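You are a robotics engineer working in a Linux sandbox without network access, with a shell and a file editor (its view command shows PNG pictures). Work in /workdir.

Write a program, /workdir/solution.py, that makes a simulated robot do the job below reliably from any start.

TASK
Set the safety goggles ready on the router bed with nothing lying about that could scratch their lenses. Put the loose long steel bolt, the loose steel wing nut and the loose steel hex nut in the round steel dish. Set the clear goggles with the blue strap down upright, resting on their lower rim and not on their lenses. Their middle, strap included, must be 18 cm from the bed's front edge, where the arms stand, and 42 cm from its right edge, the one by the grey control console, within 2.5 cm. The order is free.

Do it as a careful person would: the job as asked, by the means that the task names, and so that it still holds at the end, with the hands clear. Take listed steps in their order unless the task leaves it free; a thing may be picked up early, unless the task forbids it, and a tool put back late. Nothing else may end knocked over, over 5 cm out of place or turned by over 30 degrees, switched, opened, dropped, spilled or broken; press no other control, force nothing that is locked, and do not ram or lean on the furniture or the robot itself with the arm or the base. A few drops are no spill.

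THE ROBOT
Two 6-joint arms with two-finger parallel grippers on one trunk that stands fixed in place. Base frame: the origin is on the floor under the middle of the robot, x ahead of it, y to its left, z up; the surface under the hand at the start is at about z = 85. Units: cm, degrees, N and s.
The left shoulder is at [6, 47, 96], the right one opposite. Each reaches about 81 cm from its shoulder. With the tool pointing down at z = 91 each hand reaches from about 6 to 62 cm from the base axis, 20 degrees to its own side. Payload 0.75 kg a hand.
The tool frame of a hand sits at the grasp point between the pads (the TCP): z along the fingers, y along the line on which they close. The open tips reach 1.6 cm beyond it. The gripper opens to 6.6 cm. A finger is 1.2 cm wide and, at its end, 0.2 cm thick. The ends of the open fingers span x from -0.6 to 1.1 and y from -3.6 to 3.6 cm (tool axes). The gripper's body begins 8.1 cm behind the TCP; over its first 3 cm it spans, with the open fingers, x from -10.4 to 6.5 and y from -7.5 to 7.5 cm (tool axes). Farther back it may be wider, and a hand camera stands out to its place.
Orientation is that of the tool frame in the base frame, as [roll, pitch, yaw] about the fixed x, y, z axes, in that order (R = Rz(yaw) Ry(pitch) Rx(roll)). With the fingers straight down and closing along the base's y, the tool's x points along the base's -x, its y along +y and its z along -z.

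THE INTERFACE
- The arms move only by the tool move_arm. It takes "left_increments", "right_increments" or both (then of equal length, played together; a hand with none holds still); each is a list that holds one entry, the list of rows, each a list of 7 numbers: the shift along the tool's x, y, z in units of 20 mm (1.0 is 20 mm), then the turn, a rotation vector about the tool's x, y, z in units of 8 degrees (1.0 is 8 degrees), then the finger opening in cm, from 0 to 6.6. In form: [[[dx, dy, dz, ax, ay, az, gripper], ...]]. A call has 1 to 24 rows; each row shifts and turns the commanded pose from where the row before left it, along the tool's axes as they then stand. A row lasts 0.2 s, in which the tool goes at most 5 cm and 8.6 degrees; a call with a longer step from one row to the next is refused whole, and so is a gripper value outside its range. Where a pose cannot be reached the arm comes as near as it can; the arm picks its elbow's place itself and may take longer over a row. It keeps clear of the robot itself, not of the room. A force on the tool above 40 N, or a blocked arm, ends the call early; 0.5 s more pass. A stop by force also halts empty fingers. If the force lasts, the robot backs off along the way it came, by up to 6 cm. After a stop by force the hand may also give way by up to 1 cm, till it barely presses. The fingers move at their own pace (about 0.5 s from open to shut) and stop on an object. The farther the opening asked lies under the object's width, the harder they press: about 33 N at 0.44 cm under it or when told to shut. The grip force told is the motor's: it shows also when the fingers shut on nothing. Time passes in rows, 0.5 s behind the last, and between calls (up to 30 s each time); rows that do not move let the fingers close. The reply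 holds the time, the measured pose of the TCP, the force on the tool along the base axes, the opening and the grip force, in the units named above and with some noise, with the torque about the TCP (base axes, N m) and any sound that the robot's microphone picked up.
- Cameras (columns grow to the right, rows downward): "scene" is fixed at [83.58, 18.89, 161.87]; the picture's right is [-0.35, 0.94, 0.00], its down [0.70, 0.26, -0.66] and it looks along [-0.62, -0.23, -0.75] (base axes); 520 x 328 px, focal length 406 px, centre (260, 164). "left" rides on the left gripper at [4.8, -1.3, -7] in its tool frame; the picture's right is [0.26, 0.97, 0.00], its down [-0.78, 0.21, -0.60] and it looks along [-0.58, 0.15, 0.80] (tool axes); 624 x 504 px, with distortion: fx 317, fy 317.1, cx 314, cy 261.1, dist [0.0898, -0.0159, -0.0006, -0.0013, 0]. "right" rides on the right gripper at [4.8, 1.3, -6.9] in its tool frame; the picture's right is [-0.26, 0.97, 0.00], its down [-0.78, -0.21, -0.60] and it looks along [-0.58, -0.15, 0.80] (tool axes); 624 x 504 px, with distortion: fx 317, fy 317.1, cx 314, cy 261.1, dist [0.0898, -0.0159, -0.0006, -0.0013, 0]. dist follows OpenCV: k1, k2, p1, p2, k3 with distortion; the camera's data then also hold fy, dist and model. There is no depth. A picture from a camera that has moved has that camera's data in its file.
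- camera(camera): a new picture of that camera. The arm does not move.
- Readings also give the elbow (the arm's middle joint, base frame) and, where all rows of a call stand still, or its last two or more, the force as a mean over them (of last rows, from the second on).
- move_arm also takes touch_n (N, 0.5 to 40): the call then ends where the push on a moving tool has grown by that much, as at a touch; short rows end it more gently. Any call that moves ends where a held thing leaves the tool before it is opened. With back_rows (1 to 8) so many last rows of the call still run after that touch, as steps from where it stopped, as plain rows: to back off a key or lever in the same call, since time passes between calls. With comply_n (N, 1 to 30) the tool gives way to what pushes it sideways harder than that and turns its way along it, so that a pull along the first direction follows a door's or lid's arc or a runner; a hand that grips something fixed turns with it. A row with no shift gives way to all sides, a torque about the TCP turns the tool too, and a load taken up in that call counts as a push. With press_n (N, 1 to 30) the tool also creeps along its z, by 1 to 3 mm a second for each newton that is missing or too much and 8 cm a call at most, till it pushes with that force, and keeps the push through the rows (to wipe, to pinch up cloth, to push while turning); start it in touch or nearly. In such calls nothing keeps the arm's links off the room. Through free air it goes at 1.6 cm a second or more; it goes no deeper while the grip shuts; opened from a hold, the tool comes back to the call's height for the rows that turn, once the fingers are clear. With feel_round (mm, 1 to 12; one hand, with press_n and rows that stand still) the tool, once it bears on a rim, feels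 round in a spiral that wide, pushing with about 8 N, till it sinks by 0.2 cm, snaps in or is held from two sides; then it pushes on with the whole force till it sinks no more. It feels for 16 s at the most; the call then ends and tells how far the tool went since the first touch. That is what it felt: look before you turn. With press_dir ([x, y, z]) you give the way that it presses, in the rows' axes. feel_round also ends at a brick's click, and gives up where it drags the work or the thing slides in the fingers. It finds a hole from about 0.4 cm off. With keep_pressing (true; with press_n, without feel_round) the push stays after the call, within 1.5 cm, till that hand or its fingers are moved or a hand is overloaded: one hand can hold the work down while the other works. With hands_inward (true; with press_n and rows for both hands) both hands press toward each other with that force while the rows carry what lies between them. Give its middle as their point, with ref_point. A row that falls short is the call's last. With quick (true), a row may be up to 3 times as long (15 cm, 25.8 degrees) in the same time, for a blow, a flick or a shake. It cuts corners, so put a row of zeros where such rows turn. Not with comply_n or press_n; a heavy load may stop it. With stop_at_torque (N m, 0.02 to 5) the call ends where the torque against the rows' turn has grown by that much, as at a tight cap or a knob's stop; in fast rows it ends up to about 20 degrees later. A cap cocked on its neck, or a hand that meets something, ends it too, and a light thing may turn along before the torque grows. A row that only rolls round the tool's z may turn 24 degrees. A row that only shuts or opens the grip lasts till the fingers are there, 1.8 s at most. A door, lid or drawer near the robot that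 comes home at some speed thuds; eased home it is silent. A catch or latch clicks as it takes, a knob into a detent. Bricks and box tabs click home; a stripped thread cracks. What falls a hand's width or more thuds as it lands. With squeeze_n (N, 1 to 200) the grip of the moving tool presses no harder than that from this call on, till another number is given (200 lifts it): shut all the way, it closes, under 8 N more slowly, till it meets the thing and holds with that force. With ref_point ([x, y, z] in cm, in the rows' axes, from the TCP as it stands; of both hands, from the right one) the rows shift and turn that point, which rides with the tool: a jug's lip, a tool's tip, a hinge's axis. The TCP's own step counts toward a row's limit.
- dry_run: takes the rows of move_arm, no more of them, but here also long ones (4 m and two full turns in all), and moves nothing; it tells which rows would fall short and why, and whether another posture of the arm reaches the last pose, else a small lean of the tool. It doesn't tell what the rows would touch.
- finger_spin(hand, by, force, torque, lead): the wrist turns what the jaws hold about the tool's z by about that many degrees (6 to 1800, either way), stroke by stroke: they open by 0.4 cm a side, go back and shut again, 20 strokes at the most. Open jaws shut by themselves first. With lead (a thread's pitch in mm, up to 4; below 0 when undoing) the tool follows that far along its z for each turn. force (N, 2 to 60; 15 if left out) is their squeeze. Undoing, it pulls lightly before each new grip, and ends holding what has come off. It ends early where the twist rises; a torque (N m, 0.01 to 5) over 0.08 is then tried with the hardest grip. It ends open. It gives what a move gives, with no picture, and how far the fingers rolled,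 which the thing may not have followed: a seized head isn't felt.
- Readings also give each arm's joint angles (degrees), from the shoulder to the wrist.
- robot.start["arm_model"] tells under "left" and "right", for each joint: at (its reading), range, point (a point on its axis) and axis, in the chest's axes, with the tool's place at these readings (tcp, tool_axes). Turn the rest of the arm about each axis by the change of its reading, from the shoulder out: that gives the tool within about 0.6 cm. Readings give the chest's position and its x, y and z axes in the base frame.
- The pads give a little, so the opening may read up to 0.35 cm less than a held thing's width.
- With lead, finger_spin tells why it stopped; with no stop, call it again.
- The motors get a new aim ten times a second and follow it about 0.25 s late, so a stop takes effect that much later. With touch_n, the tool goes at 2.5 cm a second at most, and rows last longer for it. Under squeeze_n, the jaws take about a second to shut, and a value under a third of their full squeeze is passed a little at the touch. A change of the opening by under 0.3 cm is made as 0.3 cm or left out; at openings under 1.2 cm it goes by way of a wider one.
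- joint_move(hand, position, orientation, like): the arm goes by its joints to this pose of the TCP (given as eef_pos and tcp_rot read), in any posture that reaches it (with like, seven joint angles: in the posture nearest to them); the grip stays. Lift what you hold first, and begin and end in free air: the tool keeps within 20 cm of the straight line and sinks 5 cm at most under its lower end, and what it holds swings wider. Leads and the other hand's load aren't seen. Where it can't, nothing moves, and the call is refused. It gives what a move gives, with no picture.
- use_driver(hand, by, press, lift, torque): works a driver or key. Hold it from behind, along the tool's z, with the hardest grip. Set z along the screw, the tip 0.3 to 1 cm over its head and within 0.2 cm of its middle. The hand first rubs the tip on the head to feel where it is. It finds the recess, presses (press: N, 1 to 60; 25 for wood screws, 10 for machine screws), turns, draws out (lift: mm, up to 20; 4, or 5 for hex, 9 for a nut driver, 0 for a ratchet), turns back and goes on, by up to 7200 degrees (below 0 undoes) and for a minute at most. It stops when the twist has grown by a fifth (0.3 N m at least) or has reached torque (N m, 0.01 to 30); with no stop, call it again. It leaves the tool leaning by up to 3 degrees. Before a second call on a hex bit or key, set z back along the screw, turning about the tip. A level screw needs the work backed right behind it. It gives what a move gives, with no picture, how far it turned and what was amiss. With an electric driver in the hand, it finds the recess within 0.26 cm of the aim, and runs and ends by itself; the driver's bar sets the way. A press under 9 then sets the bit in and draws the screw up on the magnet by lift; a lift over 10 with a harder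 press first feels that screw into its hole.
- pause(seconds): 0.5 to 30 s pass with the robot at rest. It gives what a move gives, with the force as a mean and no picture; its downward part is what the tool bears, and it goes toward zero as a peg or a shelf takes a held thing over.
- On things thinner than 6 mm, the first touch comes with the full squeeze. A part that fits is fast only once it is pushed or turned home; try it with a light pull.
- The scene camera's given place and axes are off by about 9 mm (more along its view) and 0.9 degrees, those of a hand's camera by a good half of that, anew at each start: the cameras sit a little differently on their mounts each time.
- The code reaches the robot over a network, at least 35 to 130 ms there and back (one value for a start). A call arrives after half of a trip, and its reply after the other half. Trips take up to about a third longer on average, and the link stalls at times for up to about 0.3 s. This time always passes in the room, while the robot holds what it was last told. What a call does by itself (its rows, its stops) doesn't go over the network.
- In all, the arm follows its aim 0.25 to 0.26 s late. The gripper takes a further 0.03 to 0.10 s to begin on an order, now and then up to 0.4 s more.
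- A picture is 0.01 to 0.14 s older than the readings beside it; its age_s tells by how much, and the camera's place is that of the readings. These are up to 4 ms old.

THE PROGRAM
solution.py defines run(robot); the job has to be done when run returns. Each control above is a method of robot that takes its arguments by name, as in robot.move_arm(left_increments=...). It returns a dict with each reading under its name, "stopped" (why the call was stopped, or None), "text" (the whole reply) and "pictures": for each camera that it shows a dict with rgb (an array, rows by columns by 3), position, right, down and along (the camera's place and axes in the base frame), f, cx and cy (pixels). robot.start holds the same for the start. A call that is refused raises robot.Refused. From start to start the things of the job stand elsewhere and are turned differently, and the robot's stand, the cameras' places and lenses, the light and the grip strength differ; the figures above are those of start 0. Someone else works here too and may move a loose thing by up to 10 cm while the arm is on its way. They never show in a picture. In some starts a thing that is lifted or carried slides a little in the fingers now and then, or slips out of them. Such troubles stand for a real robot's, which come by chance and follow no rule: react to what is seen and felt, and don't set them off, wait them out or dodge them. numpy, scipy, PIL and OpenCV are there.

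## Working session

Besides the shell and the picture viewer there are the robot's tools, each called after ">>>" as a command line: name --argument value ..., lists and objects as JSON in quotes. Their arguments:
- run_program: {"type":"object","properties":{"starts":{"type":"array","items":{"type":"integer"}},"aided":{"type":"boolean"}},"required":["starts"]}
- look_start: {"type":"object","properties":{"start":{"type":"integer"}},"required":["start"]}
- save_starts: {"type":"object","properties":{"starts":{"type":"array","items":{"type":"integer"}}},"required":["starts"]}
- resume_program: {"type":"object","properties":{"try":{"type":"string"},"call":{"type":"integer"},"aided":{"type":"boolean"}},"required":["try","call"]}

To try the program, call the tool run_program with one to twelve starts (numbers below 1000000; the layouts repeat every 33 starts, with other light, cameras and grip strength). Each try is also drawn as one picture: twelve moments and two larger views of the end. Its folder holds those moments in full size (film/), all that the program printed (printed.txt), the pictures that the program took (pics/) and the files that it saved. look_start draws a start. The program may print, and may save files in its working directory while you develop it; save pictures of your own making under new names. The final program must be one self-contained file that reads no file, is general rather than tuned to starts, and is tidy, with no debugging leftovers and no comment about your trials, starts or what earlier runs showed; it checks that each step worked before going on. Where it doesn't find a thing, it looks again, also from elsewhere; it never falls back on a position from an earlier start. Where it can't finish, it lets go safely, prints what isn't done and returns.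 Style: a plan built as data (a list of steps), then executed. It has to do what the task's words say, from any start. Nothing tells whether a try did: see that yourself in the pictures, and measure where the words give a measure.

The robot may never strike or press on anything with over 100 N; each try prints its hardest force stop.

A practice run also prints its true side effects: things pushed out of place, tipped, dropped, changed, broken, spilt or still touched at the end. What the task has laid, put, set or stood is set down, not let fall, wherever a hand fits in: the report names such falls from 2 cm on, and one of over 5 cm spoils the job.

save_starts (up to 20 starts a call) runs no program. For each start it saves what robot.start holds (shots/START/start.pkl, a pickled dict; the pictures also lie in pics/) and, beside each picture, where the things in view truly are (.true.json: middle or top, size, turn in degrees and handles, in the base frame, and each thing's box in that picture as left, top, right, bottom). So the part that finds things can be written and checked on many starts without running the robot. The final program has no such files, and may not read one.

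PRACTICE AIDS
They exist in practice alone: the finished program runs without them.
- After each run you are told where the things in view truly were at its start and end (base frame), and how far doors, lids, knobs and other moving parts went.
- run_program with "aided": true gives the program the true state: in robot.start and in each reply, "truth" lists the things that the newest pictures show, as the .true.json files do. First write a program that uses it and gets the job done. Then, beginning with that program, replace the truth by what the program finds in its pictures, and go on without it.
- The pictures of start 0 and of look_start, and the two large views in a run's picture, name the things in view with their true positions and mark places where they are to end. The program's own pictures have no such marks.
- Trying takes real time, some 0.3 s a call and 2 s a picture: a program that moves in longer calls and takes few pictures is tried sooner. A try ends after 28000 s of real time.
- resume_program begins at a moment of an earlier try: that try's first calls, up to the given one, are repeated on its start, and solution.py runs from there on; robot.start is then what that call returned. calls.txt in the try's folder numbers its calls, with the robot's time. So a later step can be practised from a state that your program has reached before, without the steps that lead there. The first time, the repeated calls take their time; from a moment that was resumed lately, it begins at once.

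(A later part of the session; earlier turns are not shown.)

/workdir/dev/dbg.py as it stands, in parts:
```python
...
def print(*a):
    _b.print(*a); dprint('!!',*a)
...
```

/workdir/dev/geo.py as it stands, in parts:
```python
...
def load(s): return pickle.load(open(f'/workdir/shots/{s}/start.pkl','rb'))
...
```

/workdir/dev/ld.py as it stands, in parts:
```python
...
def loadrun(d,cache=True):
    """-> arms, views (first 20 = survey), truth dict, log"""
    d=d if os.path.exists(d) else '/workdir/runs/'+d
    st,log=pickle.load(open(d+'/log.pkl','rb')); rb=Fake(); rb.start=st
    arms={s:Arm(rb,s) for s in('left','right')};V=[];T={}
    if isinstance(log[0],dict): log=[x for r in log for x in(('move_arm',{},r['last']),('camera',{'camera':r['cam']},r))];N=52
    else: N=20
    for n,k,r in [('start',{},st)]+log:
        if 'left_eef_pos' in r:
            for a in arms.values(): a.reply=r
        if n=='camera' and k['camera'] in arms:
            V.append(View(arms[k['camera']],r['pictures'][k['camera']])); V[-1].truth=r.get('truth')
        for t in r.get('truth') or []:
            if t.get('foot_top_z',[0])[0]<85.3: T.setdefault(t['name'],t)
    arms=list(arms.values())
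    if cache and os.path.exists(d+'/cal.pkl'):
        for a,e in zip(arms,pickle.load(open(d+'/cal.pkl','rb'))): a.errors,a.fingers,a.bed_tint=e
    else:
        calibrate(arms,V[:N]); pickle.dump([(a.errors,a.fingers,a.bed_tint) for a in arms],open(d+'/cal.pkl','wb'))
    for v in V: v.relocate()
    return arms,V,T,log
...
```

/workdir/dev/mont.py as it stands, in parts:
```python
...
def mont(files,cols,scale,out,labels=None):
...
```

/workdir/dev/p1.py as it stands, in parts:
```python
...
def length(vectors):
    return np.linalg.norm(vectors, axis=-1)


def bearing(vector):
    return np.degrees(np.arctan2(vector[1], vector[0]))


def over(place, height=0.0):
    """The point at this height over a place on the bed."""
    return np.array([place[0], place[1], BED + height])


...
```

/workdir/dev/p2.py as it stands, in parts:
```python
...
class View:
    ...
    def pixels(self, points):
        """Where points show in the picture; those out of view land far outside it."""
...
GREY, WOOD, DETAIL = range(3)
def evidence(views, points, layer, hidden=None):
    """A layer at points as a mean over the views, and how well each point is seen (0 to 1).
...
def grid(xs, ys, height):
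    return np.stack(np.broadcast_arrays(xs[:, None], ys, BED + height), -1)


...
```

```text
truly, at the end (base frame, cm): bolt middle [37.1, -3.0, 87.3], turned -48.0 degrees; steel parts dish middle [35.5, -4.0, 87.1], turned -81.0 degrees; wing nut middle [35.4, -7.0, 87.4], turned 177.0 degrees; nut middle [32.7, -3.9, 86.8], turned 81.0 degrees; safety goggles middle [39.9, -40.3, 88.7], turned 89.0 degrees; router bed front strip top [34.8, -9.0, 85.0], turned -90.0 degrees; forward jog key middle [52.0, -55.3, 90.3], slid to -0.0 (shut 0.0, open 0.3); down jog key middle [51.6, -60.8, 90.3], slid to -0.0 (shut 0.0, open 0.3); right jog key middle [54.5, -58.0, 90.3], slid to -0.0 (shut 0.0, open 0.3); left jog key middle [54.5, -52.6, 90.3], slid to -0.0 (shut 0.0, open 0.3); program dial middle [53.5, -66.5, 90.9], turned to 180.0 degrees (shut 0.0, open 180.0); back jog key middle [57.0, -55.3, 90.3], slid to -0.0 (shut 0.0, open 0.3); up jog key middle [57.2, -60.8, 90.3], slid to -0.0 (shut 0.0, open 0.3); home key middle [59.9, -55.3, 90.3], slid to -0.0 (shut 0.0, open 0.3); power switch middle [53.5, -75.5, 90.9], turned to 0.0 degrees (shut 0.0, open 90.0); pause key middle [60.8, -67.2, 90.3], slid to -0.0 (shut 0.0, open 0.3)
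truly, parts that move: tool setter pad slides from 0 (shut) to 3 (open) mm: -0 at the start, -0 to -0 on the way, -0 at the end; power switch turns from 0 (shut) to 90 (open) degrees: 0 at the start, 0 to 0 on the way, 0 at the end; program dial turns from 0 (shut) to 180 (open) degrees: 180 at the start, 180 to 180 on the way, 180 at the end; emergency stop button slides from 0 (shut) to 8 (open) mm: 0 at the start, 0 to 0 on the way, 0 at the end; right jog key slides from 0 (shut) to 3 (open) mm: -0 at the start, -0 to -0 on the way, -0 at the end; up jog key slides from 0 (shut) to 3 (open) mm: -0 at the start, -0 to -0 on the way, -0 at the end; pause key slides from 0 (shut) to 3 (open) mm: -0 at the start, -0 to -0 on the way, -0 at the end; back jog key slides from 0 (shut) to 3 (open) mm: -0 at the start, -0 to -0 on the way, -0 at the end
calibrated on 919 matches, to 0.47 px
all done

start 25: the program ran to its end; ended at 310 s after 229 calls; force stops 0; side effects: none; picture: runs/012_start25/film.png
truly, at the start (base frame, cm): bolt middle [25.5, 23.2, 85.9], turned -96.0 degrees; steel parts dish middle [32.1, 9.2, 87.1], turned -13.0 degrees; wing nut middle [51.9, 10.0, 86.0], turned -42.0 degrees; nut middle [43.4, 34.8, 85.4], turned -109.0 degrees; safety goggles middle [37.0, -13.0, 88.7], turned 0.0 degrees; router bed front strip top [34.8, 1.0, 85.0], turned -90.0 degrees; locating pin middle [51.0, -12.5, 87.6], turned -90.0 degrees; locating pin middle [54.0, -12.5, 87.6], turned -90.0 degrees; tool setter pad middle [52.0, -19.0, 86.8], slid to -0.0 (shut 0.0, open 0.3); tool setter middle [52.0, -19.0, 85.8], turned -90.0 degrees; pin block middle [55.5, -12.5, 86.0], turned -90.0 degrees; locating pin middle [57.0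, -12.5, 87.6], turned -90.0 degrees; wing nut middle [55.9, 17.1, 87.6], turned -90.0 degrees; engraving router bit middle [53.8, -25.5, 87.3], turned -90.0 degrees; hold-down clamp middle [56.1, 17.1, 86.0], turned 91.0 degrees; clamp bolt middle [55.9, 17.1, 86.3], turned -90.0 degrees
truly, at the end (base frame, cm): bolt middle [30.2, 8.7, 87.3], turned -89.0 degrees; steel parts dish middle [32.1, 9.2, 87.1], turned -13.0 degrees; wing nut middle [35.1, 9.2, 87.4], turned -41.0 degrees; nut middle [33.8, 6.6, 86.8], turned 156.0 degrees; safety goggles middle [39.9, -30.2, 88.7], turned 1.0 degrees; router bed front strip top [34.8, 1.0, 85.0], turned -90.0 degrees; down jog key middle [51.6, -50.8, 90.3], slid to -0.0 (shut 0.0, open 0.3); program dial middle [53.5, -56.5, 90.9], turned to 180.0 degrees (shut 0.0, open 180.0); forward jog key middle [52.0, -45.3, 90.3], slid to -0.0 (shut 0.0, open 0.3); power switch middle [53.5, -65.5, 90.9], turned to 0.0 degrees (shut 0.0, open 90.0); right jog key middle [54.5, -48.0, 90.3], slid to -0.0 (shut 0.0, open 0.3); up jog key middle [57.2, -50.8, 90.3], slid to -0.0 (shut 0.0, open 0.3); left jog key middle [54.5, -42.6, 90.3], slid to -0.0 (shut 0.0, open 0.3); back jog key middle [57.0, -45.3, 90.3], slid to -0.0 (shut 0.0, open 0.3); pause key middle [60.8, -57.2, 90.3], slid to -0.0 (shut 0.0, open 0.3); home key middle [59.9, -45.3, 90.3], slid to -0.0 (shut 0.0, open 0.3)
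truly, parts that move: tool setter pad slides from 0 (shut) to 3 (open) mm: -0 at the start, -0 to -0 on the way, -0 at the end; program dial turns from 0 (shut) to 180 (open) degrees: 180 at the start, 180 to 180 on the way, 180 at the end; emergency stop button slides from 0 (shut) to 8 (open) mm: 0 at the start, 0 to 0 on the way, 0 at the end; down jog key slides from 0 (shut) to 3 (open) mm: -0 at the start, -0 to -0 on the way, -0 at the end; pause key slides from 0 (shut) to 3 (open) mm: -0 at the start, -0 to -0 on the way, -0 at the end; up jog key slides from 0 (shut) to 3 (open) mm: -0 at the start, -0 to -0 on the way, -0 at the end; right jog key slides from 0 (shut) to 3 (open) mm: -0 at the start, -0 to -0 on the way, -0 at the end; start key slides from 0 (shut) to 3 (open) mm: -0 at the start, -0 to -0 on the way, -0 at the end
calibrated on 1003 matches, to 0.29 px
put the wing nut in the dish: the last look did not show the wing nut in the expected place
all done

start 26: the program ran to its end; ended at 581 s after 396 calls; force stops 0; side effects: none; picture: runs/012_start26/film.png
truly, at the start (base frame, cm): bolt middle [31.3, 14.6, 85.9], turned -129.0 degrees; steel parts dish middle [41.1, -0.4, 87.1], turned -1.0 degrees; wing nut middle [59.1, 3.5, 86.0], turned -28.0 degrees; nut middle [47.8, 15.8, 85.4], turned 96.0 degrees; safety goggles middle [42.7, -18.3, 88.7], turned 180.0 degrees; router bed front strip top [39.8, -4.0, 85.0], turned -90.0 degrees; locating pin middle [56.0, -17.5, 87.6], turned -90.0 degrees; locating pin middle [59.0, -17.5, 87.6], turned -90.0 degrees; tool setter pad middle [57.0, -24.0, 86.8], slid to -0.0 (shut 0.0, open 0.3); tool setter middle [57.0, -24.0, 85.8], turned -90.0 degrees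; wing nut middle [60.9, 12.1, 87.6], turned -90.0 degrees; pin block middle [60.5, -17.5, 86.0], turned -90.0 degrees; hold-down clamp middle [61.1, 12.1, 86.0], turned 91.0 degrees; locating pin middle [62.0, -17.5, 87.6], turned -90.0 degrees; clamp bolt middle [60.9, 12.1, 86.3], turned -90.0 degrees; engraving router bit middle [58.8, -30.5, 87.3], turned -90.0 degrees
truly, at the end (base frame, cm): bolt middle [40.8, 1.1, 87.3], turned -142.0 degrees; steel parts dish middle [41.1, -0.4, 87.1], turned -1.0 degrees; wing nut middle [41.1, -3.6, 87.4], turned -52.0 degrees; nut middle [39.8, 2.1, 86.8], turned 74.0 degrees; safety goggles middle [44.9, -34.9, 88.7], turned 179.0 degrees; router bed front strip top [39.8, -4.0, 85.0], turned -90.0 degrees; down jog key middle [56.6, -55.8, 90.3], slid to -0.0 (shut 0.0, open 0.3); forward jog key middle [57.0, -50.3, 90.3], slid to -0.0 (shut 0.0, open 0.3); program dial middle [58.5, -61.5, 90.9], turned to 180.0 degrees (shut 0.0, open 180.0); right jog key middle [59.5, -53.0, 90.3], slid to -0.0 (shut 0.0, open 0.3); left jog key middle [59.5, -47.6, 90.3], slid to -0.0 (shut 0.0, open 0.3); power switch middle [58.5, -70.5, 90.9], turned to 0.0 degrees (shut 0.0, open 90.0); up jog key middle [62.2, -55.8, 90.3], slid to -0.0 (shut 0.0, open 0.3); back jog key middle [62.0, -50.3, 90.3], slid to -0.0 (shut 0.0, open 0.3); home key middle [64.9, -50.3, 90.3], slid to -0.0 (shut 0.0, open 0.3); pause key middle [65.8, -62.2, 90.3], slid to -0.0 (shut 0.0, open 0.3)
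truly, parts that move: tool setter pad slides from 0 (shut) to 3 (open) mm: -0 at the start, -0 to -0 on the way, -0 at the end; power switch turns from 0 (shut) to 90 (open) degrees: 0 at the start, 0 to 0 on the way, 0 at the end; program dial turns from 0 (shut) to 180 (open) degrees: 180 at the start, 180 to 180 on the way, 180 at the end; down jog key slides from 0 (shut) to 3 (open) mm: -0 at the start, -0 to -0 on the way, -0 at the end; emergency stop button slides from 0 (shut) to 8 (open) mm: 0 at the start, 0 to 0 on the way, 0 at the end; right jog key slides from 0 (shut) to 3 (open) mm: -0 at the start, -0 to -0 on the way, -0 at the end; forward jog key slides from 0 (shut) to 3 (open) mm: -0 at the start, -0 to -0 on the way, -0 at the end; pause key slides from 0 (shut) to 3 (open) mm: -0 at the start, -0 to -0 on the way, -0 at the end
calibrated on 1101 matches, to 0.24 px
all done

start 27: the program ran to its end; ended at 345 s after 254 calls; force stops 0; side effects: none; picture: runs/012_start27/film.png
truly, at the start (base frame, cm): bolt middle [34.9, 35.3, 85.9], turned 155.0 degrees; steel parts dish middle [32.0, 15.8, 87.1], turned 176.0 degrees; wing nut middle [53.4, 11.3, 86.0], turned -3.0 degrees; nut middle [46.1, 25.4, 85.4], turned 111.0 degrees; safety goggles middle [37.0, -13.0, 88.7], turned 0.0 degrees; router bed front strip top [34.8, 1.0, 85.0], turned -90.0 degrees; wing nut middle [55.9, 17.1, 87.6], turned -90.0 degrees; hold-down clamp middle [56.1, 17.1, 86.0], turned 91.0 degrees; locating pin middle [51.0, -12.5, 87.6], turned -90.0 degrees; clamp bolt middle [55.9, 17.1, 86.3], turned -90.0 degrees; locating pin middle [54.0, -12.5, 87.6], turned -90.0 degrees; tool setter pad middle [52.0, -19.0, 86.8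], slid to -0.0 (shut 0.0, open 0.3); tool setter middle [52.0, -19.0, 85.8], turned -90.0 degrees; pin block middle [55.5, -12.5, 86.0], turned -90.0 degrees; locating pin middle [57.0, -12.5, 87.6], turned -90.0 degrees; engraving router bit middle [53.8, -25.5, 87.3], turned -90.0 degrees
truly, at the end (base frame, cm): bolt middle [31.8, 14.3, 87.3], turned 141.0 degrees; steel parts dish middle [32.0, 15.8, 87.1], turned 176.0 degrees; wing nut middle [31.0, 18.9, 87.4], turned -1.0 degrees; nut middle [34.7, 17.1, 86.8], turned 85.0 degrees; safety goggles middle [39.9, -30.1, 88.7], turned 7.0 degrees; router bed front strip top [34.8, 1.0, 85.0], turned -90.0 degrees; down jog key middle [51.6, -50.8, 90.3], slid to -0.0 (shut 0.0, open 0.3); program dial middle [53.5, -56.5, 90.9], turned to 180.0 degrees (shut 0.0, open 180.0); power switch middle [53.5, -65.5, 90.9], turned to 0.0 degrees (shut 0.0, open 90.0); forward jog key middle [52.0, -45.3, 90.3], slid to -0.0 (shut 0.0, open 0.3); right jog key middle [54.5, -48.0, 90.3], slid to -0.0 (shut 0.0, open 0.3); up jog key middle [57.2, -50.8, 90.3], slid to -0.0 (shut 0.0, open 0.3); left jog key middle [54.5, -42.6, 90.3], slid to -0.0 (shut 0.0, open 0.3); back jog key middle [57.0, -45.3, 90.3], slid to -0.0 (shut 0.0, open 0.3); pause key middle [60.8, -57.2, 90.3], slid to -0.0 (shut 0.0, open 0.3); home key middle [59.9, -45.3, 90.3], slid to -0.0 (shut 0.0, open 0.3)
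truly, parts that move: tool setter pad slides from 0 (shut) to 3 (open) mm: -0 at the start, -0 to -0 on the way, -0 at the end; emergency stop button slides from 0 (shut) to 8 (open) mm: 0 at the start, 0 to 0 on the way, 0 at the end; pause key slides from 0 (shut) to 3 (open) mm: -0 at the start, -0 to -0 on the way, -0 at the end; up jog key slides from 0 (shut) to 3 (open) mm: -0 at the start, -0 to -0 on the way, -0 at the end; start key slides from 0 (shut) to 3 (open) mm: -0 at the start, -0 to -0 on the way, -0 at the end; back jog key slides from 0 (shut) to 3 (open) mm: -0 at the start, -0 to -0 on the way, -0 at the end; left jog key slides from 0 (shut) to 3 (open) mm: -0 at the start, -0 to -0 on the way, -0 at the end; home key slides from 0 (shut) to 3 (open) mm: -0 at the start, -0 to -0 on the way, -0 at the end
calibrated on 1260 matches, to 0.30 px
set the goggles on their mark: the right arm stopped: stopped in row 3 (right hand): the held thing left the tool; the commanded pose is now the measured one
all done

start 28: the program ran to its end; ended at 639 s after 442 calls; force stops 0; side effects: dish was pushed out of place; picture: runs/012_start28/film.png
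truly, at the start (base frame, cm): bolt middle [36.0, 34.2, 85.9], turned -113.0 degrees; steel parts dish middle [43.0, 12.0, 87.1], turned 176.0 degrees; wing nut middle [53.4, 3.8, 86.0], turned 82.0 degrees; nut middle [43.5, 37.8, 85.4], turned -97.0 degrees; safety goggles middle [42.0, -8.0, 88.7], turned 0.0 degrees; router bed front strip top [39.8, 6.0, 85.0], turned -90.0 degrees; locating pin middle [56.0, -7.5, 87.6], turned -90.0 degrees; tool setter pad middle [57.0, -14.0, 86.8], slid to -0.0 (shut 0.0, open 0.3); locating pin middle [59.0, -7.5, 87.6], turned -90.0 degrees; tool setter middle [57.0, -14.0, 85.8], turned -90.0 degrees; wing nut middle [60.9, 22.1, 87.6], turned -90.0 degrees; hold-down clamp middle [61.1, 22.1, 86.0], turned 91.0 degrees; pin block middle [60.5, -7.5, 86.0], turned -90.0 degrees; clamp bolt middle [60.9, 22.1, 86.3], turned -90.0 degrees; locating pin middle [62.0, -7.5, 87.6], turned -90.0 degrees; engraving router bit middle [58.8, -20.5, 87.3], turned -90.0 degrees
truly, at the end (base frame, cm): bolt middle [46.9, 19.9, 87.3], turned -132.0 degrees; steel parts dish middle [46.3, 19.4, 87.1], turned 179.0 degrees; wing nut middle [46.1, 16.4, 87.4], turned 102.0 degrees; nut middle [44.6, 21.3, 86.8], turned -118.0 degrees; safety goggles middle [45.1, -24.9, 88.7], turned 1.0 degrees; router bed front strip top [39.8, 6.0, 85.0], turned -90.0 degrees; power switch middle [58.5, -60.5, 90.9], turned to 0.0 degrees (shut 0.0, open 90.0); program dial middle [58.5, -51.5, 90.9], turned to 180.0 degrees (shut 0.0, open 180.0); down jog key middle [56.6, -45.8, 90.3], slid to -0.0 (shut 0.0, open 0.3); right jog key middle [59.5, -43.0, 90.3], slid to -0.0 (shut 0.0, open 0.3); up jog key middle [62.2, -45.8, 90.3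], slid to -0.0 (shut 0.0, open 0.3); back jog key middle [62.0, -40.3, 90.3], slid to -0.0 (shut 0.0, open 0.3); pause key middle [65.8, -52.2, 90.3], slid to -0.0 (shut 0.0, open 0.3); emergency stop button middle [67.2, -60.5, 92.0], slid to 0.0 (shut 0.0, open 0.8); home key middle [64.9, -40.3, 90.3], slid to -0.0 (shut 0.0, open 0.3); start key middle [69.0, -52.2, 90.3], slid to -0.0 (shut 0.0, open 0.3)
truly, parts that move: tool setter pad slides from 0 (shut) to 3 (open) mm: -0 at the start, -0 to -0 on the way, -0 at the end; emergency stop button slides from 0 (shut) to 8 (open) mm: 0 at the start, 0 to 0 on the way, 0 at the end; pause key slides from 0 (shut) to 3 (open) mm: -0 at the start, -0 to -0 on the way, -0 at the end; up jog key slides from 0 (shut) to 3 (open) mm: -0 at the start, -0 to -0 on the way, -0 at the end; right jog key slides from 0 (shut) to 3 (open) mm: -0 at the start, -0 to -0 on the way, -0 at the end; forward jog key slides from 0 (shut) to 3 (open) mm: -0 at the start, -0 to -0 on the way, -0 at the end; down jog key slides from 0 (shut) to 3 (open) mm: -0 at the start, -0 to -0 on the way, -0 at the end; left jog key slides from 0 (shut) to 3 (open) mm: -0 at the start, -0 to -0 on the way, -0 at the end
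calibrated on 862 matches, to 0.33 px
put the wing nut in the dish: the last look did not show the dish in the expected place
all done

start 29: the program ran to its end; ended at 334 s after 233 calls; force stops 0; side effects: none; picture: runs/012_start29/film.png
truly, at the start (base frame, cm): bolt middle [42.5, 35.9, 85.9], turned 177.0 degrees; steel parts dish middle [32.6, 12.2, 87.1], turned -96.0 degrees; wing nut middle [44.4, 10.8, 86.0], turned 134.0 degrees; nut middle [44.9, 31.6, 85.4], turned 92.0 degrees; safety goggles middle [37.0, -8.0, 88.7], turned 0.0 degrees; router bed front strip top [34.8, 6.0, 85.0], turned -90.0 degrees; locating pin middle [51.0, -7.5, 87.6], turned -90.0 degrees; locating pin middle [54.0, -7.5, 87.6], turned -90.0 degrees; wing nut middle [55.9, 22.1, 87.6], turned -90.0 degrees; tool setter pad middle [52.0, -14.0, 86.8], slid to -0.0 (shut 0.0, open 0.3); hold-down clamp middle [56.1, 22.1, 86.0], turned 91.0 degrees; tool setter middle [52.0, -14.0, 85.8], turned -90.0 degrees; clamp bolt middle [55.9, 22.1, 86.3], turned -90.0 degrees; pin block middle [55.5, -7.5, 86.0], turned -90.0 degrees; locating pin middle [57.0, -7.5, 87.6], turned -90.0 degrees; engraving router bit middle [53.8, -20.5, 87.3], turned -90.0 degrees
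truly, at the end (base frame, cm): bolt middle [30.9, 9.9, 87.3], turned 139.0 degrees; steel parts dish middle [32.6, 12.2, 87.1], turned -96.0 degrees; wing nut middle [34.1, 14.8, 87.4], turned 135.0 degrees; nut middle [35.2, 10.5, 86.8], turned 16.0 degrees; safety goggles middle [39.5, -25.0, 88.7], turned 4.0 degrees; router bed front strip top [34.8, 6.0, 85.0], turned -90.0 degrees; power switch middle [53.5, -60.5, 90.9], turned to 0.0 degrees (shut 0.0, open 90.0); program dial middle [53.5, -51.5, 90.9], turned to 180.0 degrees (shut 0.0, open 180.0); down jog key middle [51.6, -45.8, 90.3], slid to -0.0 (shut 0.0, open 0.3); forward jog key middle [52.0, -40.3, 90.3], slid to -0.0 (shut 0.0, open 0.3); right jog key middle [54.5, -43.0, 90.3], slid to -0.0 (shut 0.0, open 0.3); up jog key middle [57.2, -45.8, 90.3], slid to -0.0 (shut 0.0, open 0.3); pause key middle [60.8, -52.2, 90.3], slid to -0.0 (shut 0.0, open 0.3); left jog key middle [54.5, -37.6, 90.3], slid to -0.0 (shut 0.0, open 0.3); emergency stop button middle [62.2, -60.5, 92.0], slid to 0.0 (shut 0.0, open 0.8); back jog key middle [57.0, -40.3, 90.3], slid to -0.0 (shut 0.0, open 0.3)
truly, parts that move: tool setter pad slides from 0 (shut) to 3 (open) mm: -0 at the start, -0 to -0 on the way, -0 at the end; power switch turns from 0 (shut) to 90 (open) degrees: 0 at the start, 0 to 0 on the way, 0 at the end; emergency stop button slides from 0 (shut) to 8 (open) mm: 0 at the start, 0 to 0 on the way, 0 at the end; program dial turns from 0 (shut) to 180 (open) degrees: 180 at the start, 180 to 180 on the way, 180 at the end; down jog key slides from 0 (shut) to 3 (open) mm: -0 at the start, -0 to -0 on the way, -0 at the end; pause key slides from 0 (shut) to 3 (open) mm: -0 at the start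, -0 to -0 on the way, -0 at the end; start key slides from 0 (shut) to 3 (open) mm: -0 at the start, -0 to -0 on the way, -0 at the end; up jog key slides from 0 (shut) to 3 (open) mm: -0 at the start, -0 to -0 on the way, -0 at the end
calibrated on 1290 matches, to 0.31 px
set the goggles on their mark: the last look did not show the goggles in the expected place
all done

start 30: the program ran to its end; ended at 295 s after 215 calls; force stops 0; side effects: none; picture: runs/012_start30/film.png
truly, at the start (base frame, cm): bolt middle [40.5, 30.5, 85.9], turned -145.0 degrees; steel parts dish middle [37.7, 6.5, 87.1], turned 67.0 degrees; wing nut middle [53.7, -7.7, 86.0], turned -176.0 degrees; nut middle [39.9, 19.6, 85.4], turned -58.0 degrees; safety goggles middle [37.0, -13.0, 88.7], turned 0.0 degrees; router bed front strip top [34.8, 1.0, 85.0], turned -90.0 degrees; locating pin middle [51.0, -12.5, 87.6], turned -90.0 degrees; tool setter pad middle [52.0, -19.0, 86.8], slid to -0.0 (shut 0.0, open 0.3); locating pin middle [54.0, -12.5, 87.6], turned -90.0 degrees; tool setter middle [52.0, -19.0, 85.8], turned -90.0 degrees; wing nut middle [55.9, 17.1, 87.6], turned -90.0 degrees; hold-down clamp middle [56.1, 17.1, 86.0], turned 91.0 degrees; pin block middle [55.5, -12.5, 86.0], turned -90.0 degrees; clamp bolt middle [55.9, 17.1, 86.3], turned -90.0 degrees; locating pin middle [57.0, -12.5, 87.6], turned -90.0 degrees; engraving router bit middle [53.8, -25.5, 87.3], turned -90.0 degrees
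truly, at the end (base frame, cm): bolt middle [37.1, 8.4, 87.3], turned 174.0 degrees; steel parts dish middle [37.7, 6.5, 87.1], turned 67.0 degrees; wing nut middle [39.1, 3.9, 87.4], turned -159.0 degrees; nut middle [35.0, 5.2, 86.8], turned -78.0 degrees; safety goggles middle [40.1, -29.7, 88.7], turned 0.0 degrees; router bed front strip top [34.8, 1.0, 85.0], turned -90.0 degrees; down jog key middle [51.6, -50.8, 90.3], slid to -0.0 (shut 0.0, open 0.3); program dial middle [53.5, -56.5, 90.9], turned to 180.0 degrees (shut 0.0, open 180.0); power switch middle [53.5, -65.5, 90.9], turned to 0.0 degrees (shut 0.0, open 90.0); forward jog key middle [52.0, -45.3, 90.3], slid to -0.0 (shut 0.0, open 0.3); right jog key middle [54.5, -48.0, 90.3], slid to -0.0 (shut 0.0, open 0.3); up jog key middle [57.2, -50.8, 90.3], slid to -0.0 (shut 0.0, open 0.3); left jog key middle [54.5, -42.6, 90.3], slid to -0.0 (shut 0.0, open 0.3); back jog key middle [57.0, -45.3, 90.3], slid to -0.0 (shut 0.0, open 0.3); pause key middle [60.8, -57.2, 90.3], slid to -0.0 (shut 0.0, open 0.3); home key middle [59.9, -45.3, 90.3], slid to -0.0 (shut 0.0, open 0.3)
truly, parts that move: tool setter pad slides from 0 (shut) to 3 (open) mm: -0 at the start, -0 to -0 on the way, -0 at the end; power switch turns from 0 (shut) to 90 (open) degrees: 0 at the start, 0 to 0 on the way, 0 at the end; program dial turns from 0 (shut) to 180 (open) degrees: 180 at the start, 180 to 180 on the way, 180 at the end; emergency stop button slides from 0 (shut) to 8 (open) mm: 0 at the start, 0 to 0 on the way, 0 at the end; down jog key slides from 0 (shut) to 3 (open) mm: -0 at the start, -0 to -0 on the way, -0 at the end; forward jog key slides from 0 (shut) to 3 (open) mm: -0 at the start, -0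 to -0 on the way, -0 at the end; right jog key slides from 0 (shut) to 3 (open) mm: -0 at the start, -0 to -0 on the way, -0 at the end; pause key slides from 0 (shut) to 3 (open) mm: -0 at the start, -0 to -0 on the way, -0 at the end
calibrated on 1255 matches, to 0.27 px
all done

start 31: the program ran to its end; ended at 302 s after 216 calls; force stops 0; side effects: none; picture: runs/012_start31/film.png
truly, at the start (base frame, cm): bolt middle [29.7, 24.9, 85.9], turned 78.0 degrees; steel parts dish middle [36.2, 10.4, 87.1], turned -91.0 degrees; wing nut middle [54.0, 11.6, 86.0], turned 145.0 degrees; nut middle [43.8, 25.0, 85.4], turned -6.0 degrees; safety goggles middle [37.0, -8.0, 88.7], turned 0.0 degrees; router bed front strip top [34.8, 6.0, 85.0], turned -90.0 degrees; wing nut middle [55.9, 22.1, 87.6], turned -90.0 degrees; hold-down clamp middle [56.1, 22.1, 86.0], turned 91.0 degrees; clamp bolt middle [55.9, 22.1, 86.3], turned -90.0 degrees; locating pin middle [51.0, -7.5, 87.6], turned -90.0 degrees; tool setter pad middle [52.0, -14.0, 86.8], slid to -0.0 (shut 0.0, open 0.3); locating pin middle [54.0, -7.5, 87.6], turned -90.0 degrees; tool setter middle [52.0, -14.0, 85.8], turned -90.0 degrees; engraving router bit middle [53.8, -20.5, 87.3], turned -90.0 degrees; pin block middle [55.5, -7.5, 86.0], turned -90.0 degrees; locating pin middle [57.0, -7.5, 87.6], turned -90.0 degrees
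truly, at the end (base frame, cm): bolt middle [39.0, 9.3, 87.3], turned 71.0 degrees; steel parts dish middle [36.1, 10.4, 87.1], turned -90.0 degrees; wing nut middle [33.7, 8.9, 87.4], turned 128.0 degrees; nut middle [36.0, 13.5, 86.8], turned -47.0 degrees; safety goggles middle [39.9, -25.1, 88.7], turned 2.0 degrees; router bed front strip top [34.8, 6.0, 85.0], turned -90.0 degrees; power switch middle [53.5, -60.5, 90.9], turned to 0.0 degrees (shut 0.0, open 90.0); program dial middle [53.5, -51.5, 90.9], turned to 180.0 degrees (shut 0.0, open 180.0); down jog key middle [51.6, -45.8, 90.3], slid to -0.0 (shut 0.0, open 0.3); forward jog key middle [52.0, -40.3, 90.3], slid to -0.0 (shut 0.0, open 0.3); right jog key middle [54.5, -43.0, 90.3], slid to -0.0 (shut 0.0, open 0.3); up jog key middle [57.2, -45.8, 90.3], slid to -0.0 (shut 0.0, open 0.3); pause key middle [60.8, -52.2, 90.3], slid to -0.0 (shut 0.0, open 0.3); left jog key middle [54.5, -37.6, 90.3], slid to -0.0 (shut 0.0, open 0.3); emergency stop button middle [62.2, -60.5, 92.0], slid to 0.0 (shut 0.0, open 0.8); back jog key middle [57.0, -40.3, 90.3], slid to -0.0 (shut 0.0, open 0.3)
truly, parts that move: tool setter pad slides from 0 (shut) to 3 (open) mm: -0 at the start, -0 to -0 on the way, -0 at the end; power switch turns from 0 (shut) to 90 (open) degrees: 0 at the start, 0 to 0 on the way, 0 at the end; program dial turns from 0 (shut) to 180 (open) degrees: 180 at the start, 180 to 180 on the way, 180 at the end; down jog key slides from 0 (shut) to 3 (open) mm: -0 at the start, -0 to -0 on the way, -0 at the end; up jog key slides from 0 (shut) to 3 (open) mm: -0 at the start, -0 to -0 on the way, -0 at the end; right jog key slides from 0 (shut) to 3 (open) mm: -0 at the start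, -0 to -0 on the way, -0 at the end; forward jog key slides from 0 (shut) to 3 (open) mm: -0 at the start, -0 to -0 on the way, -0 at the end; back jog key slides from 0 (shut) to 3 (open) mm: -0 at the start, -0 to -0 on the way, -0 at the end
calibrated on 1081 matches, to 0.29 px
all done

start 32: the program ran to its end; ended at 314 s after 215 calls; force stops 0; side effects: none; picture: runs/012_start32/film.png
truly, at the start (base frame, cm): bolt middle [27.0, 20.3, 85.9], turned 93.0 degrees; steel parts dish middle [31.3, 5.0, 87.1], turned -87.0 degrees; wing nut middle [55.3, 5.5, 86.0], turned 72.0 degrees; nut middle [38.7, 18.8, 85.4], turned 24.0 degrees; safety goggles middle [37.0, -13.0, 88.7], turned 0.0 degrees; router bed front strip top [34.8, 1.0, 85.0], turned -90.0 degrees; locating pin middle [51.0, -12.5, 87.6], turned -90.0 degrees; locating pin middle [54.0, -12.5, 87.6], turned -90.0 degrees; tool setter pad middle [52.0, -19.0, 86.8], slid to -0.0 (shut 0.0, open 0.3); tool setter middle [52.0, -19.0, 85.8], turned -90.0 degrees; pin block middle [55.5, -12.5, 86.0], turned -90.0 degrees; locating pin middle [57.0, -12.5, 87.6], turned -90.0 degrees; engraving router bit middle [53.8, -25.5, 87.3], turned -90.0 degrees; wing nut middle [55.9, 17.1, 87.6], turned -90.0 degrees; hold-down clamp middle [56.1, 17.1, 86.0], turned 91.0 degrees; locating pin middle [60.0, -12.5, 87.6], turned -90.0 degrees
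truly, at the end (base frame, cm): bolt middle [29.5, 5.4, 87.3], turned 83.0 degrees; steel parts dish middle [31.3, 5.0, 87.1], turned -87.0 degrees; wing nut middle [33.9, 3.5, 87.4], turned 60.0 degrees; nut middle [32.8, 7.7, 86.8], turned 46.0 degrees; safety goggles middle [40.0, -30.0, 88.7], turned 0.0 degrees; router bed front strip top [34.8, 1.0, 85.0], turned -90.0 degrees; down jog key middle [51.6, -50.8, 90.3], slid to -0.0 (shut 0.0, open 0.3); program dial middle [53.5, -56.5, 90.9], turned to 180.0 degrees (shut 0.0, open 180.0); power switch middle [53.5, -65.5, 90.9], turned to 0.0 degrees (shut 0.0, open 90.0); forward jog key middle [52.0, -45.3, 90.3], slid to -0.0 (shut 0.0, open 0.3); right jog key middle [54.5, -48.0, 90.3], slid to -0.0 (shut 0.0, open 0.3); up jog key middle [57.2, -50.8, 90.3], slid to -0.0 (shut 0.0, open 0.3); left jog key middle [54.5, -42.6, 90.3], slid to -0.0 (shut 0.0, open 0.3); back jog key middle [57.0, -45.3, 90.3], slid to -0.0 (shut 0.0, open 0.3); pause key middle [60.8, -57.2, 90.3], slid to -0.0 (shut 0.0, open 0.3); home key middle [59.9, -45.3, 90.3], slid to -0.0 (shut 0.0, open 0.3)
truly, parts that move: tool setter pad slides from 0 (shut) to 3 (open) mm: -0 at the start, -0 to -0 on the way, -0 at the end; power switch turns from 0 (shut) to 90 (open) degrees: 0 at the start, 0 to 0 on the way, 0 at the end; program dial turns from 0 (shut) to 180 (open) degrees: 180 at the start, 180 to 180 on the way, 180 at the end; emergency stop button slides from 0 (shut) to 8 (open) mm: 0 at the start, 0 to 0 on the way, 0 at the end; down jog key slides from 0 (shut) to 3 (open) mm: -0 at the start, -0 to -0 on the way, -0 at the end; pause key slides from 0 (shut) to 3 (open) mm: -0 at the start, -0 to -0 on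 the way, -0 at the end; up jog key slides from 0 (shut) to 3 (open) mm: -0 at the start, -0 to -0 on the way, -0 at the end; right jog key slides from 0 (shut) to 3 (open) mm: -0 at the start, -0 to -0 on the way, -0 at the end
calibrated on 937 matches, to 0.27 px
all done
```

```bash
cd /workdir/dev; cat > mv.py <<'EOF'
# print when truth shows a thing elsewhere
from ld import *
st,log=pickle.load(open('/workdir/runs/'+sys.argv[1]+'/log.pkl','rb'))
last={}
for i,(n,k,r) in enumerate([('s',{},st)]+log):
    for t in r.get('truth') or []:
        if t['name'] in('bolt','nut','wing nut','steel parts dish','safety goggles') and not(t['name']=='wing nut' and abs(t['centre'][2]-87.6)<.05 and t['yaw']==-90):
            if t['name'] not in last or length(np.subtract(t['centre'],last[t['name']]))>0.25:
                if t['name'] in last: print(i-1,n,t['name'],t['centre'],t['yaw'],t['tilt'])
                last[t['name']]=t['centre']
EOF
for s in 28 26; do echo == $s; python3 mv.py 012_start$s; grep -v "^[0-9]* \[" ../runs/012_start$s/dbg.txt | grep -v "gap\|glance" | cut -c1-110 | head -32; done
```

```text
== 28
43 move_arm steel parts dish [49.0, 16.6, 87.1] 171.0 0
52 move_arm wing nut [53.2, 4.3, 87.5] 90.0 2
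53 move_arm wing nut [52.8, 5.9, 91.4] 90.0 2
54 move_arm wing nut [44.7, 11.7, 91.4] 104.0 2
57 move_arm wing nut [52.9, 5.7, 91.3] 90.0 2
58 move_arm wing nut [53.6, 3.6, 87.6] 90.0 2
59 move_arm wing nut [53.5, 3.8, 87.3] 90.0 2
60 move_arm wing nut [53.4, 3.9, 86.0] 90.0 2
96 move_arm bolt [36.0, 34.1, 87.3] -113.0 4
97 move_arm bolt [42.5, 26.6, 91.4] -126.0 3
98 move_arm bolt [49.8, 17.5, 91.3] -139.0 3
100 move_arm bolt [49.9, 17.6, 88.7] -140.0 3
101 move_arm bolt [49.9, 17.8, 87.3] -140.0 5
166 move_arm bolt [54.3, 14.7, 87.3] -133.0 0
166 move_arm steel parts dish [53.6, 13.7, 87.1] 178.0 0
190 move_arm steel parts dish [53.5, 14.0, 87.1] 176.0 0
196 move_arm bolt [54.2, 15.0, 87.3] -134.0 0
201 move_arm bolt [54.0, 15.2, 87.3] -138.0 0
201 move_arm steel parts dish [53.3, 14.4, 87.1] 172.0 0
202 move_arm wing nut [52.7, 5.3, 91.0] 92.0 1
203 move_arm wing nut [52.1, 4.8, 91.5] 90.0 0
204 move_arm wing nut [51.7, 12.9, 91.5] 66.0 0
206 move_arm wing nut [52.1, 11.9, 88.9] 66.0 0
207 move_arm wing nut [52.3, 11.7, 88.0] 66.0 0
209 move_arm wing nut [52.2, 11.7, 87.7] 66.0 0
211 move_arm wing nut [52.2, 11.8, 87.4] 66.0 0
247 move_arm nut [43.5, 37.8, 86.9] -88.0 1
248 move_arm nut [48.3, 24.9, 90.7] -112.0 2
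249 move_arm nut [51.3, 17.1, 90.4] -126.0 4
251 move_arm nut [51.6, 17.1, 87.7] -125.0 5
253 move_arm nut [51.6, 17.1, 86.9] -125.0 4
279 move_arm bolt [49.0, 18.1, 87.3] -135.0 0
279 move_arm steel parts dish [48.3, 17.3, 87.1] 176.0 0
279 move_arm wing nut [47.6, 14.3, 87.4] 73.0 0
279 move_arm nut [46.6, 19.6, 86.8] -121.0 0
298 move_arm safety goggles [42.0, -7.9, 90.2] 2.0 0
299 move_arm safety goggles [43.0, -24.9, 90.6] 1.0 1
300 move_arm safety goggles [44.9, -25.1, 90.3] 2.0 0
301 move_arm safety goggles [45.1, -25.1, 90.5] 1.0 1
302 move_arm safety goggles [45.1, -25.1, 89.5] 1.0 0
304 move_arm safety goggles [45.1, -25.1, 89.2] 1.0 0
306 move_arm safety goggles [45.1, -25.0, 88.9] 1.0 0
364 move_arm bolt [49.9, 22.8, 87.4] -138.0 2
364 move_arm steel parts dish [49.2, 22.3, 87.2] 173.0 2
364 move_arm wing nut [48.3, 19.2, 87.6] 70.0 2
364 move_arm nut [47.6, 24.3, 86.9] -124.0 2
365 move_arm bolt [49.9, 23.2, 87.3] -141.0 0
365 move_arm steel parts dish [49.1, 22.8, 87.1] 170.0 0
365 move_arm wing nut [48.1, 19.7, 87.4] 66.0 0
365 move_arm nut [47.7, 24.9, 86.8] -127.0 0
387 move_arm bolt [46.9, 20.1, 87.8] -132.0 6
387 move_arm steel parts dish [46.3, 19.5, 87.5] 180.0 6
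387 move_arm wing nut [45.9, 16.4, 87.5] 97.0 6
387 move_arm nut [44.5, 21.4, 87.3] -117.0 6
388 move_arm bolt [46.9, 19.7, 87.9] -134.0 8
388 move_arm steel parts dish [46.2, 19.2, 87.6] 178.0 8
388 move_arm wing nut [45.7, 16.1, 87.5] 95.0 8
388 move_arm nut [44.6, 21.2, 87.5] -119.0 8
389 move_arm bolt [46.9, 19.9, 87.3] -132.0 0
389 move_arm steel parts dish [46.3, 19.4, 87.1] 179.0 0
389 move_arm wing nut [45.9, 16.3, 87.4] 96.0 0
389 move_arm nut [44.6, 21.3, 86.8] -118.0 0
42 !! calibrated on 862 matches, to 0.33 px
42 in dish? 3 0.16
42 seen [('bolt', [35.8, 34.5], 0.87), ('hex nut', [43.2, 38.3], 0.9), ('wing nut', [53.4, 4.2], 0.77), ('dish
42 grasp wing nut left across 90 lean 21 off 30 uneven -1 room 0.5
56 dish wrong 0.54
56 !! put the wing nut in the dish: the last look did not show the dish in the expected place
74 seen [('dish', [48.9, 17.1], 0.94)]
81 in dish? 1 0.93
81 seen [('wing nut', [46.6, 21.6], 0.93)]
81 grasp bolt left across 90 lean 0 off 0 uneven 0 room 3.7
100 dish wrong 0.0
114 in dish? 2 0.3
114 in dish? 2 0.3
114 seen [('dish', [48.8, 17.1], 0.95)]
120 in dish? 2 0.34
120 in dish? 2 0.34
120 seen []
162 in dish? 2 0.53
162 seen [('goggles', [41.9, -7.6], 0.87), ('bolt', [43.9, 13.5], 0.7), ('dish', [48.8, 17.0], 0.95)]
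177 seen [('dish', [53.5, 14.0], 0.92)]
183 in dish? 2 0.44
183 in dish? 2 0.44
183 seen [('bolt', [53.4, 4.6], 0.62)]
183 grasp bolt left across 90 lean 14 off -9 uneven -10 room -1.1
206 dish wrong 0.17
224 in dish? 2 0.8
224 in dish? 2 0.8
224 seen [('dish', [53.0, 15.0], 0.88)]
231 in dish? 2 0.83
231 in dish? 2 0.83
231 seen [('bolt', [54.0, 16.2], 0.83)]
231 grasp hex nut left across 30 lean 4 off 0 uneven 1 room 6.9
== 26
53 move_arm wing nut [58.5, 4.0, 87.8] -35.0 1
54 move_arm wing nut [51.8, 3.6, 91.3] -40.0 1
55 move_arm wing nut [39.7, -1.4, 91.7] -51.0 1
57 move_arm wing nut [41.2, -3.3, 88.9] -52.0 1
58 move_arm wing nut [41.1, -3.4, 88.0] -52.0 1
59 move_arm wing nut [41.1, -3.4, 87.7] -52.0 1
62 move_arm wing nut [41.1, -3.4, 87.4] -52.0 1
90 move_arm bolt [31.3, 14.8, 87.4] -127.0 0
91 move_arm bolt [35.0, 9.8, 91.3] -134.0 0
92 move_arm bolt [40.7, 1.6, 91.2] -144.0 0
94 move_arm bolt [40.6, 1.1, 88.5] -144.0 0
96 move_arm bolt [40.7, 1.2, 87.9] -143.0 0
98 move_arm bolt [40.6, 1.3, 87.6] -143.0 0
101 move_arm bolt [40.7, 1.3, 87.3] -143.0 0
126 move_arm nut [48.1, 16.1, 85.4] 90.0 1
127 move_arm nut [47.8, 16.1, 86.9] 90.0 1
128 move_arm nut [44.4, 11.1, 90.9] 84.0 1
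129 move_arm nut [39.5, 2.3, 90.9] 74.0 1
131 move_arm nut [39.7, 2.0, 88.3] 74.0 2
132 move_arm nut [39.8, 2.2, 87.2] 74.0 1
136 move_arm nut [39.8, 2.0, 87.0] 74.0 1
261 move_arm safety goggles [42.4, -18.3, 90.0] 179.0 0
262 move_arm safety goggles [42.9, -35.0, 90.2] 180.0 1
263 move_arm safety goggles [44.9, -35.1, 90.3] 179.0 1
265 move_arm safety goggles [44.8, -34.9, 89.1] 179.0 0
269 move_arm safety goggles [44.9, -34.9, 88.7] 179.0 0
42 !! calibrated on 1101 matches, to 0.24 px
42 in dish? 3 0.06
42 seen [('bolt', [31.3, 14.4], 0.89), ('hex nut', [47.8, 15.6], 0.9), ('wing nut', [59.2, 3.1], 0.74), ('dish
42 grasp wing nut left across 90 lean 32 off -10 uneven -1 room 0.7
57 dish wrong 0.04
76 in dish? 1 0.94
76 seen [('wing nut', [41.0, -3.9], 0.94), ('dish', [41.0, -0.7], 0.96)]
76 grasp bolt left across 90 lean 7 off 0 uneven 5 room 6.8
94 dish wrong 0.02
115 in dish? 2 0.96
115 seen [('bolt', [40.7, 0.8], 0.99), ('dish', [41.0, -0.7], 0.96)]
115 grasp hex nut left across 30 lean 7 off -0 uneven -1 room 5.3
131 dish wrong 0.0
148 in dish? 3 0.7
148 in dish? 3 0.7
148 seen [('dish', [41.0, -0.8], 0.95)]
156 in dish? 3 0.76
156 in dish? 3 0.76
156 seen []
197 in dish? 3 0.82
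197 in dish? 3 0.82
197 seen [('goggles', [42.5, -18.7], 0.93), ('dish', [41.0, -0.7], 0.96)]
204 in dish? 3 0.7
204 in dish? 3 0.7
204 seen []
212 in dish? 3 0.76
212 in dish? 3 0.76
212 seen []
253 in dish? 3 0.83
253 in dish? 3 0.83
253 seen [('goggles', [42.5, -18.8], 0.93), ('hex nut', [40.2, 0.9], 1.0), ('dish', [41.0, -0.7], 0.96)]
253 grasp goggles right across 0 lean 0 off -0 uneven 0 room 1.4
```

```bash
cd /workdir/dev; cat > e23.py <<'EOF'
from ld import *
arms,V,T,log=loadrun('012_start28')
idx=[i for i,(n,k,r) in enumerate(log) if n=='camera']
ims=[]
for a,b,c in((74,81,(48.9,17.1)),(213,224,(53,15))):
    vs=[V[j] for j,i in enumerate(idx) if a<=i<b]
    step=.15;o=np.arange(-6,6.01,step);P=grid(c[0]+o,c[1]+o,2.3)
    for v in vs:
        u=v.pixels(over(c,3));k=200/2/(9*330/length(v.place-over(c,3)))
        ims.append(cv2.warpAffine((255*(v.rgb[...,::-1]/255)**.7).astype(np.uint8),np.array([[k,0,100-k*u[0]],[0,k,100-k*u[1]]]),(200,200)))
        d=v.place-over(c,2);print(round(np.degrees(np.arccos(d[2]/length(d)))),round(bearing(d)))
    ims.append(cv2.resize(cv2.cvtColor(np.uint8(255*evidence(vs,P,DETAIL)[0]),cv2.COLOR_GRAY2BGR),(200,200)))
mont(ims,4,1,'o.png')
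EOF
python3 e23.py
```

```text
calibrated on 862 matches, to 0.33 px
34 -111
25 -51
47 -78
27 -159
5 -38
18 63
```

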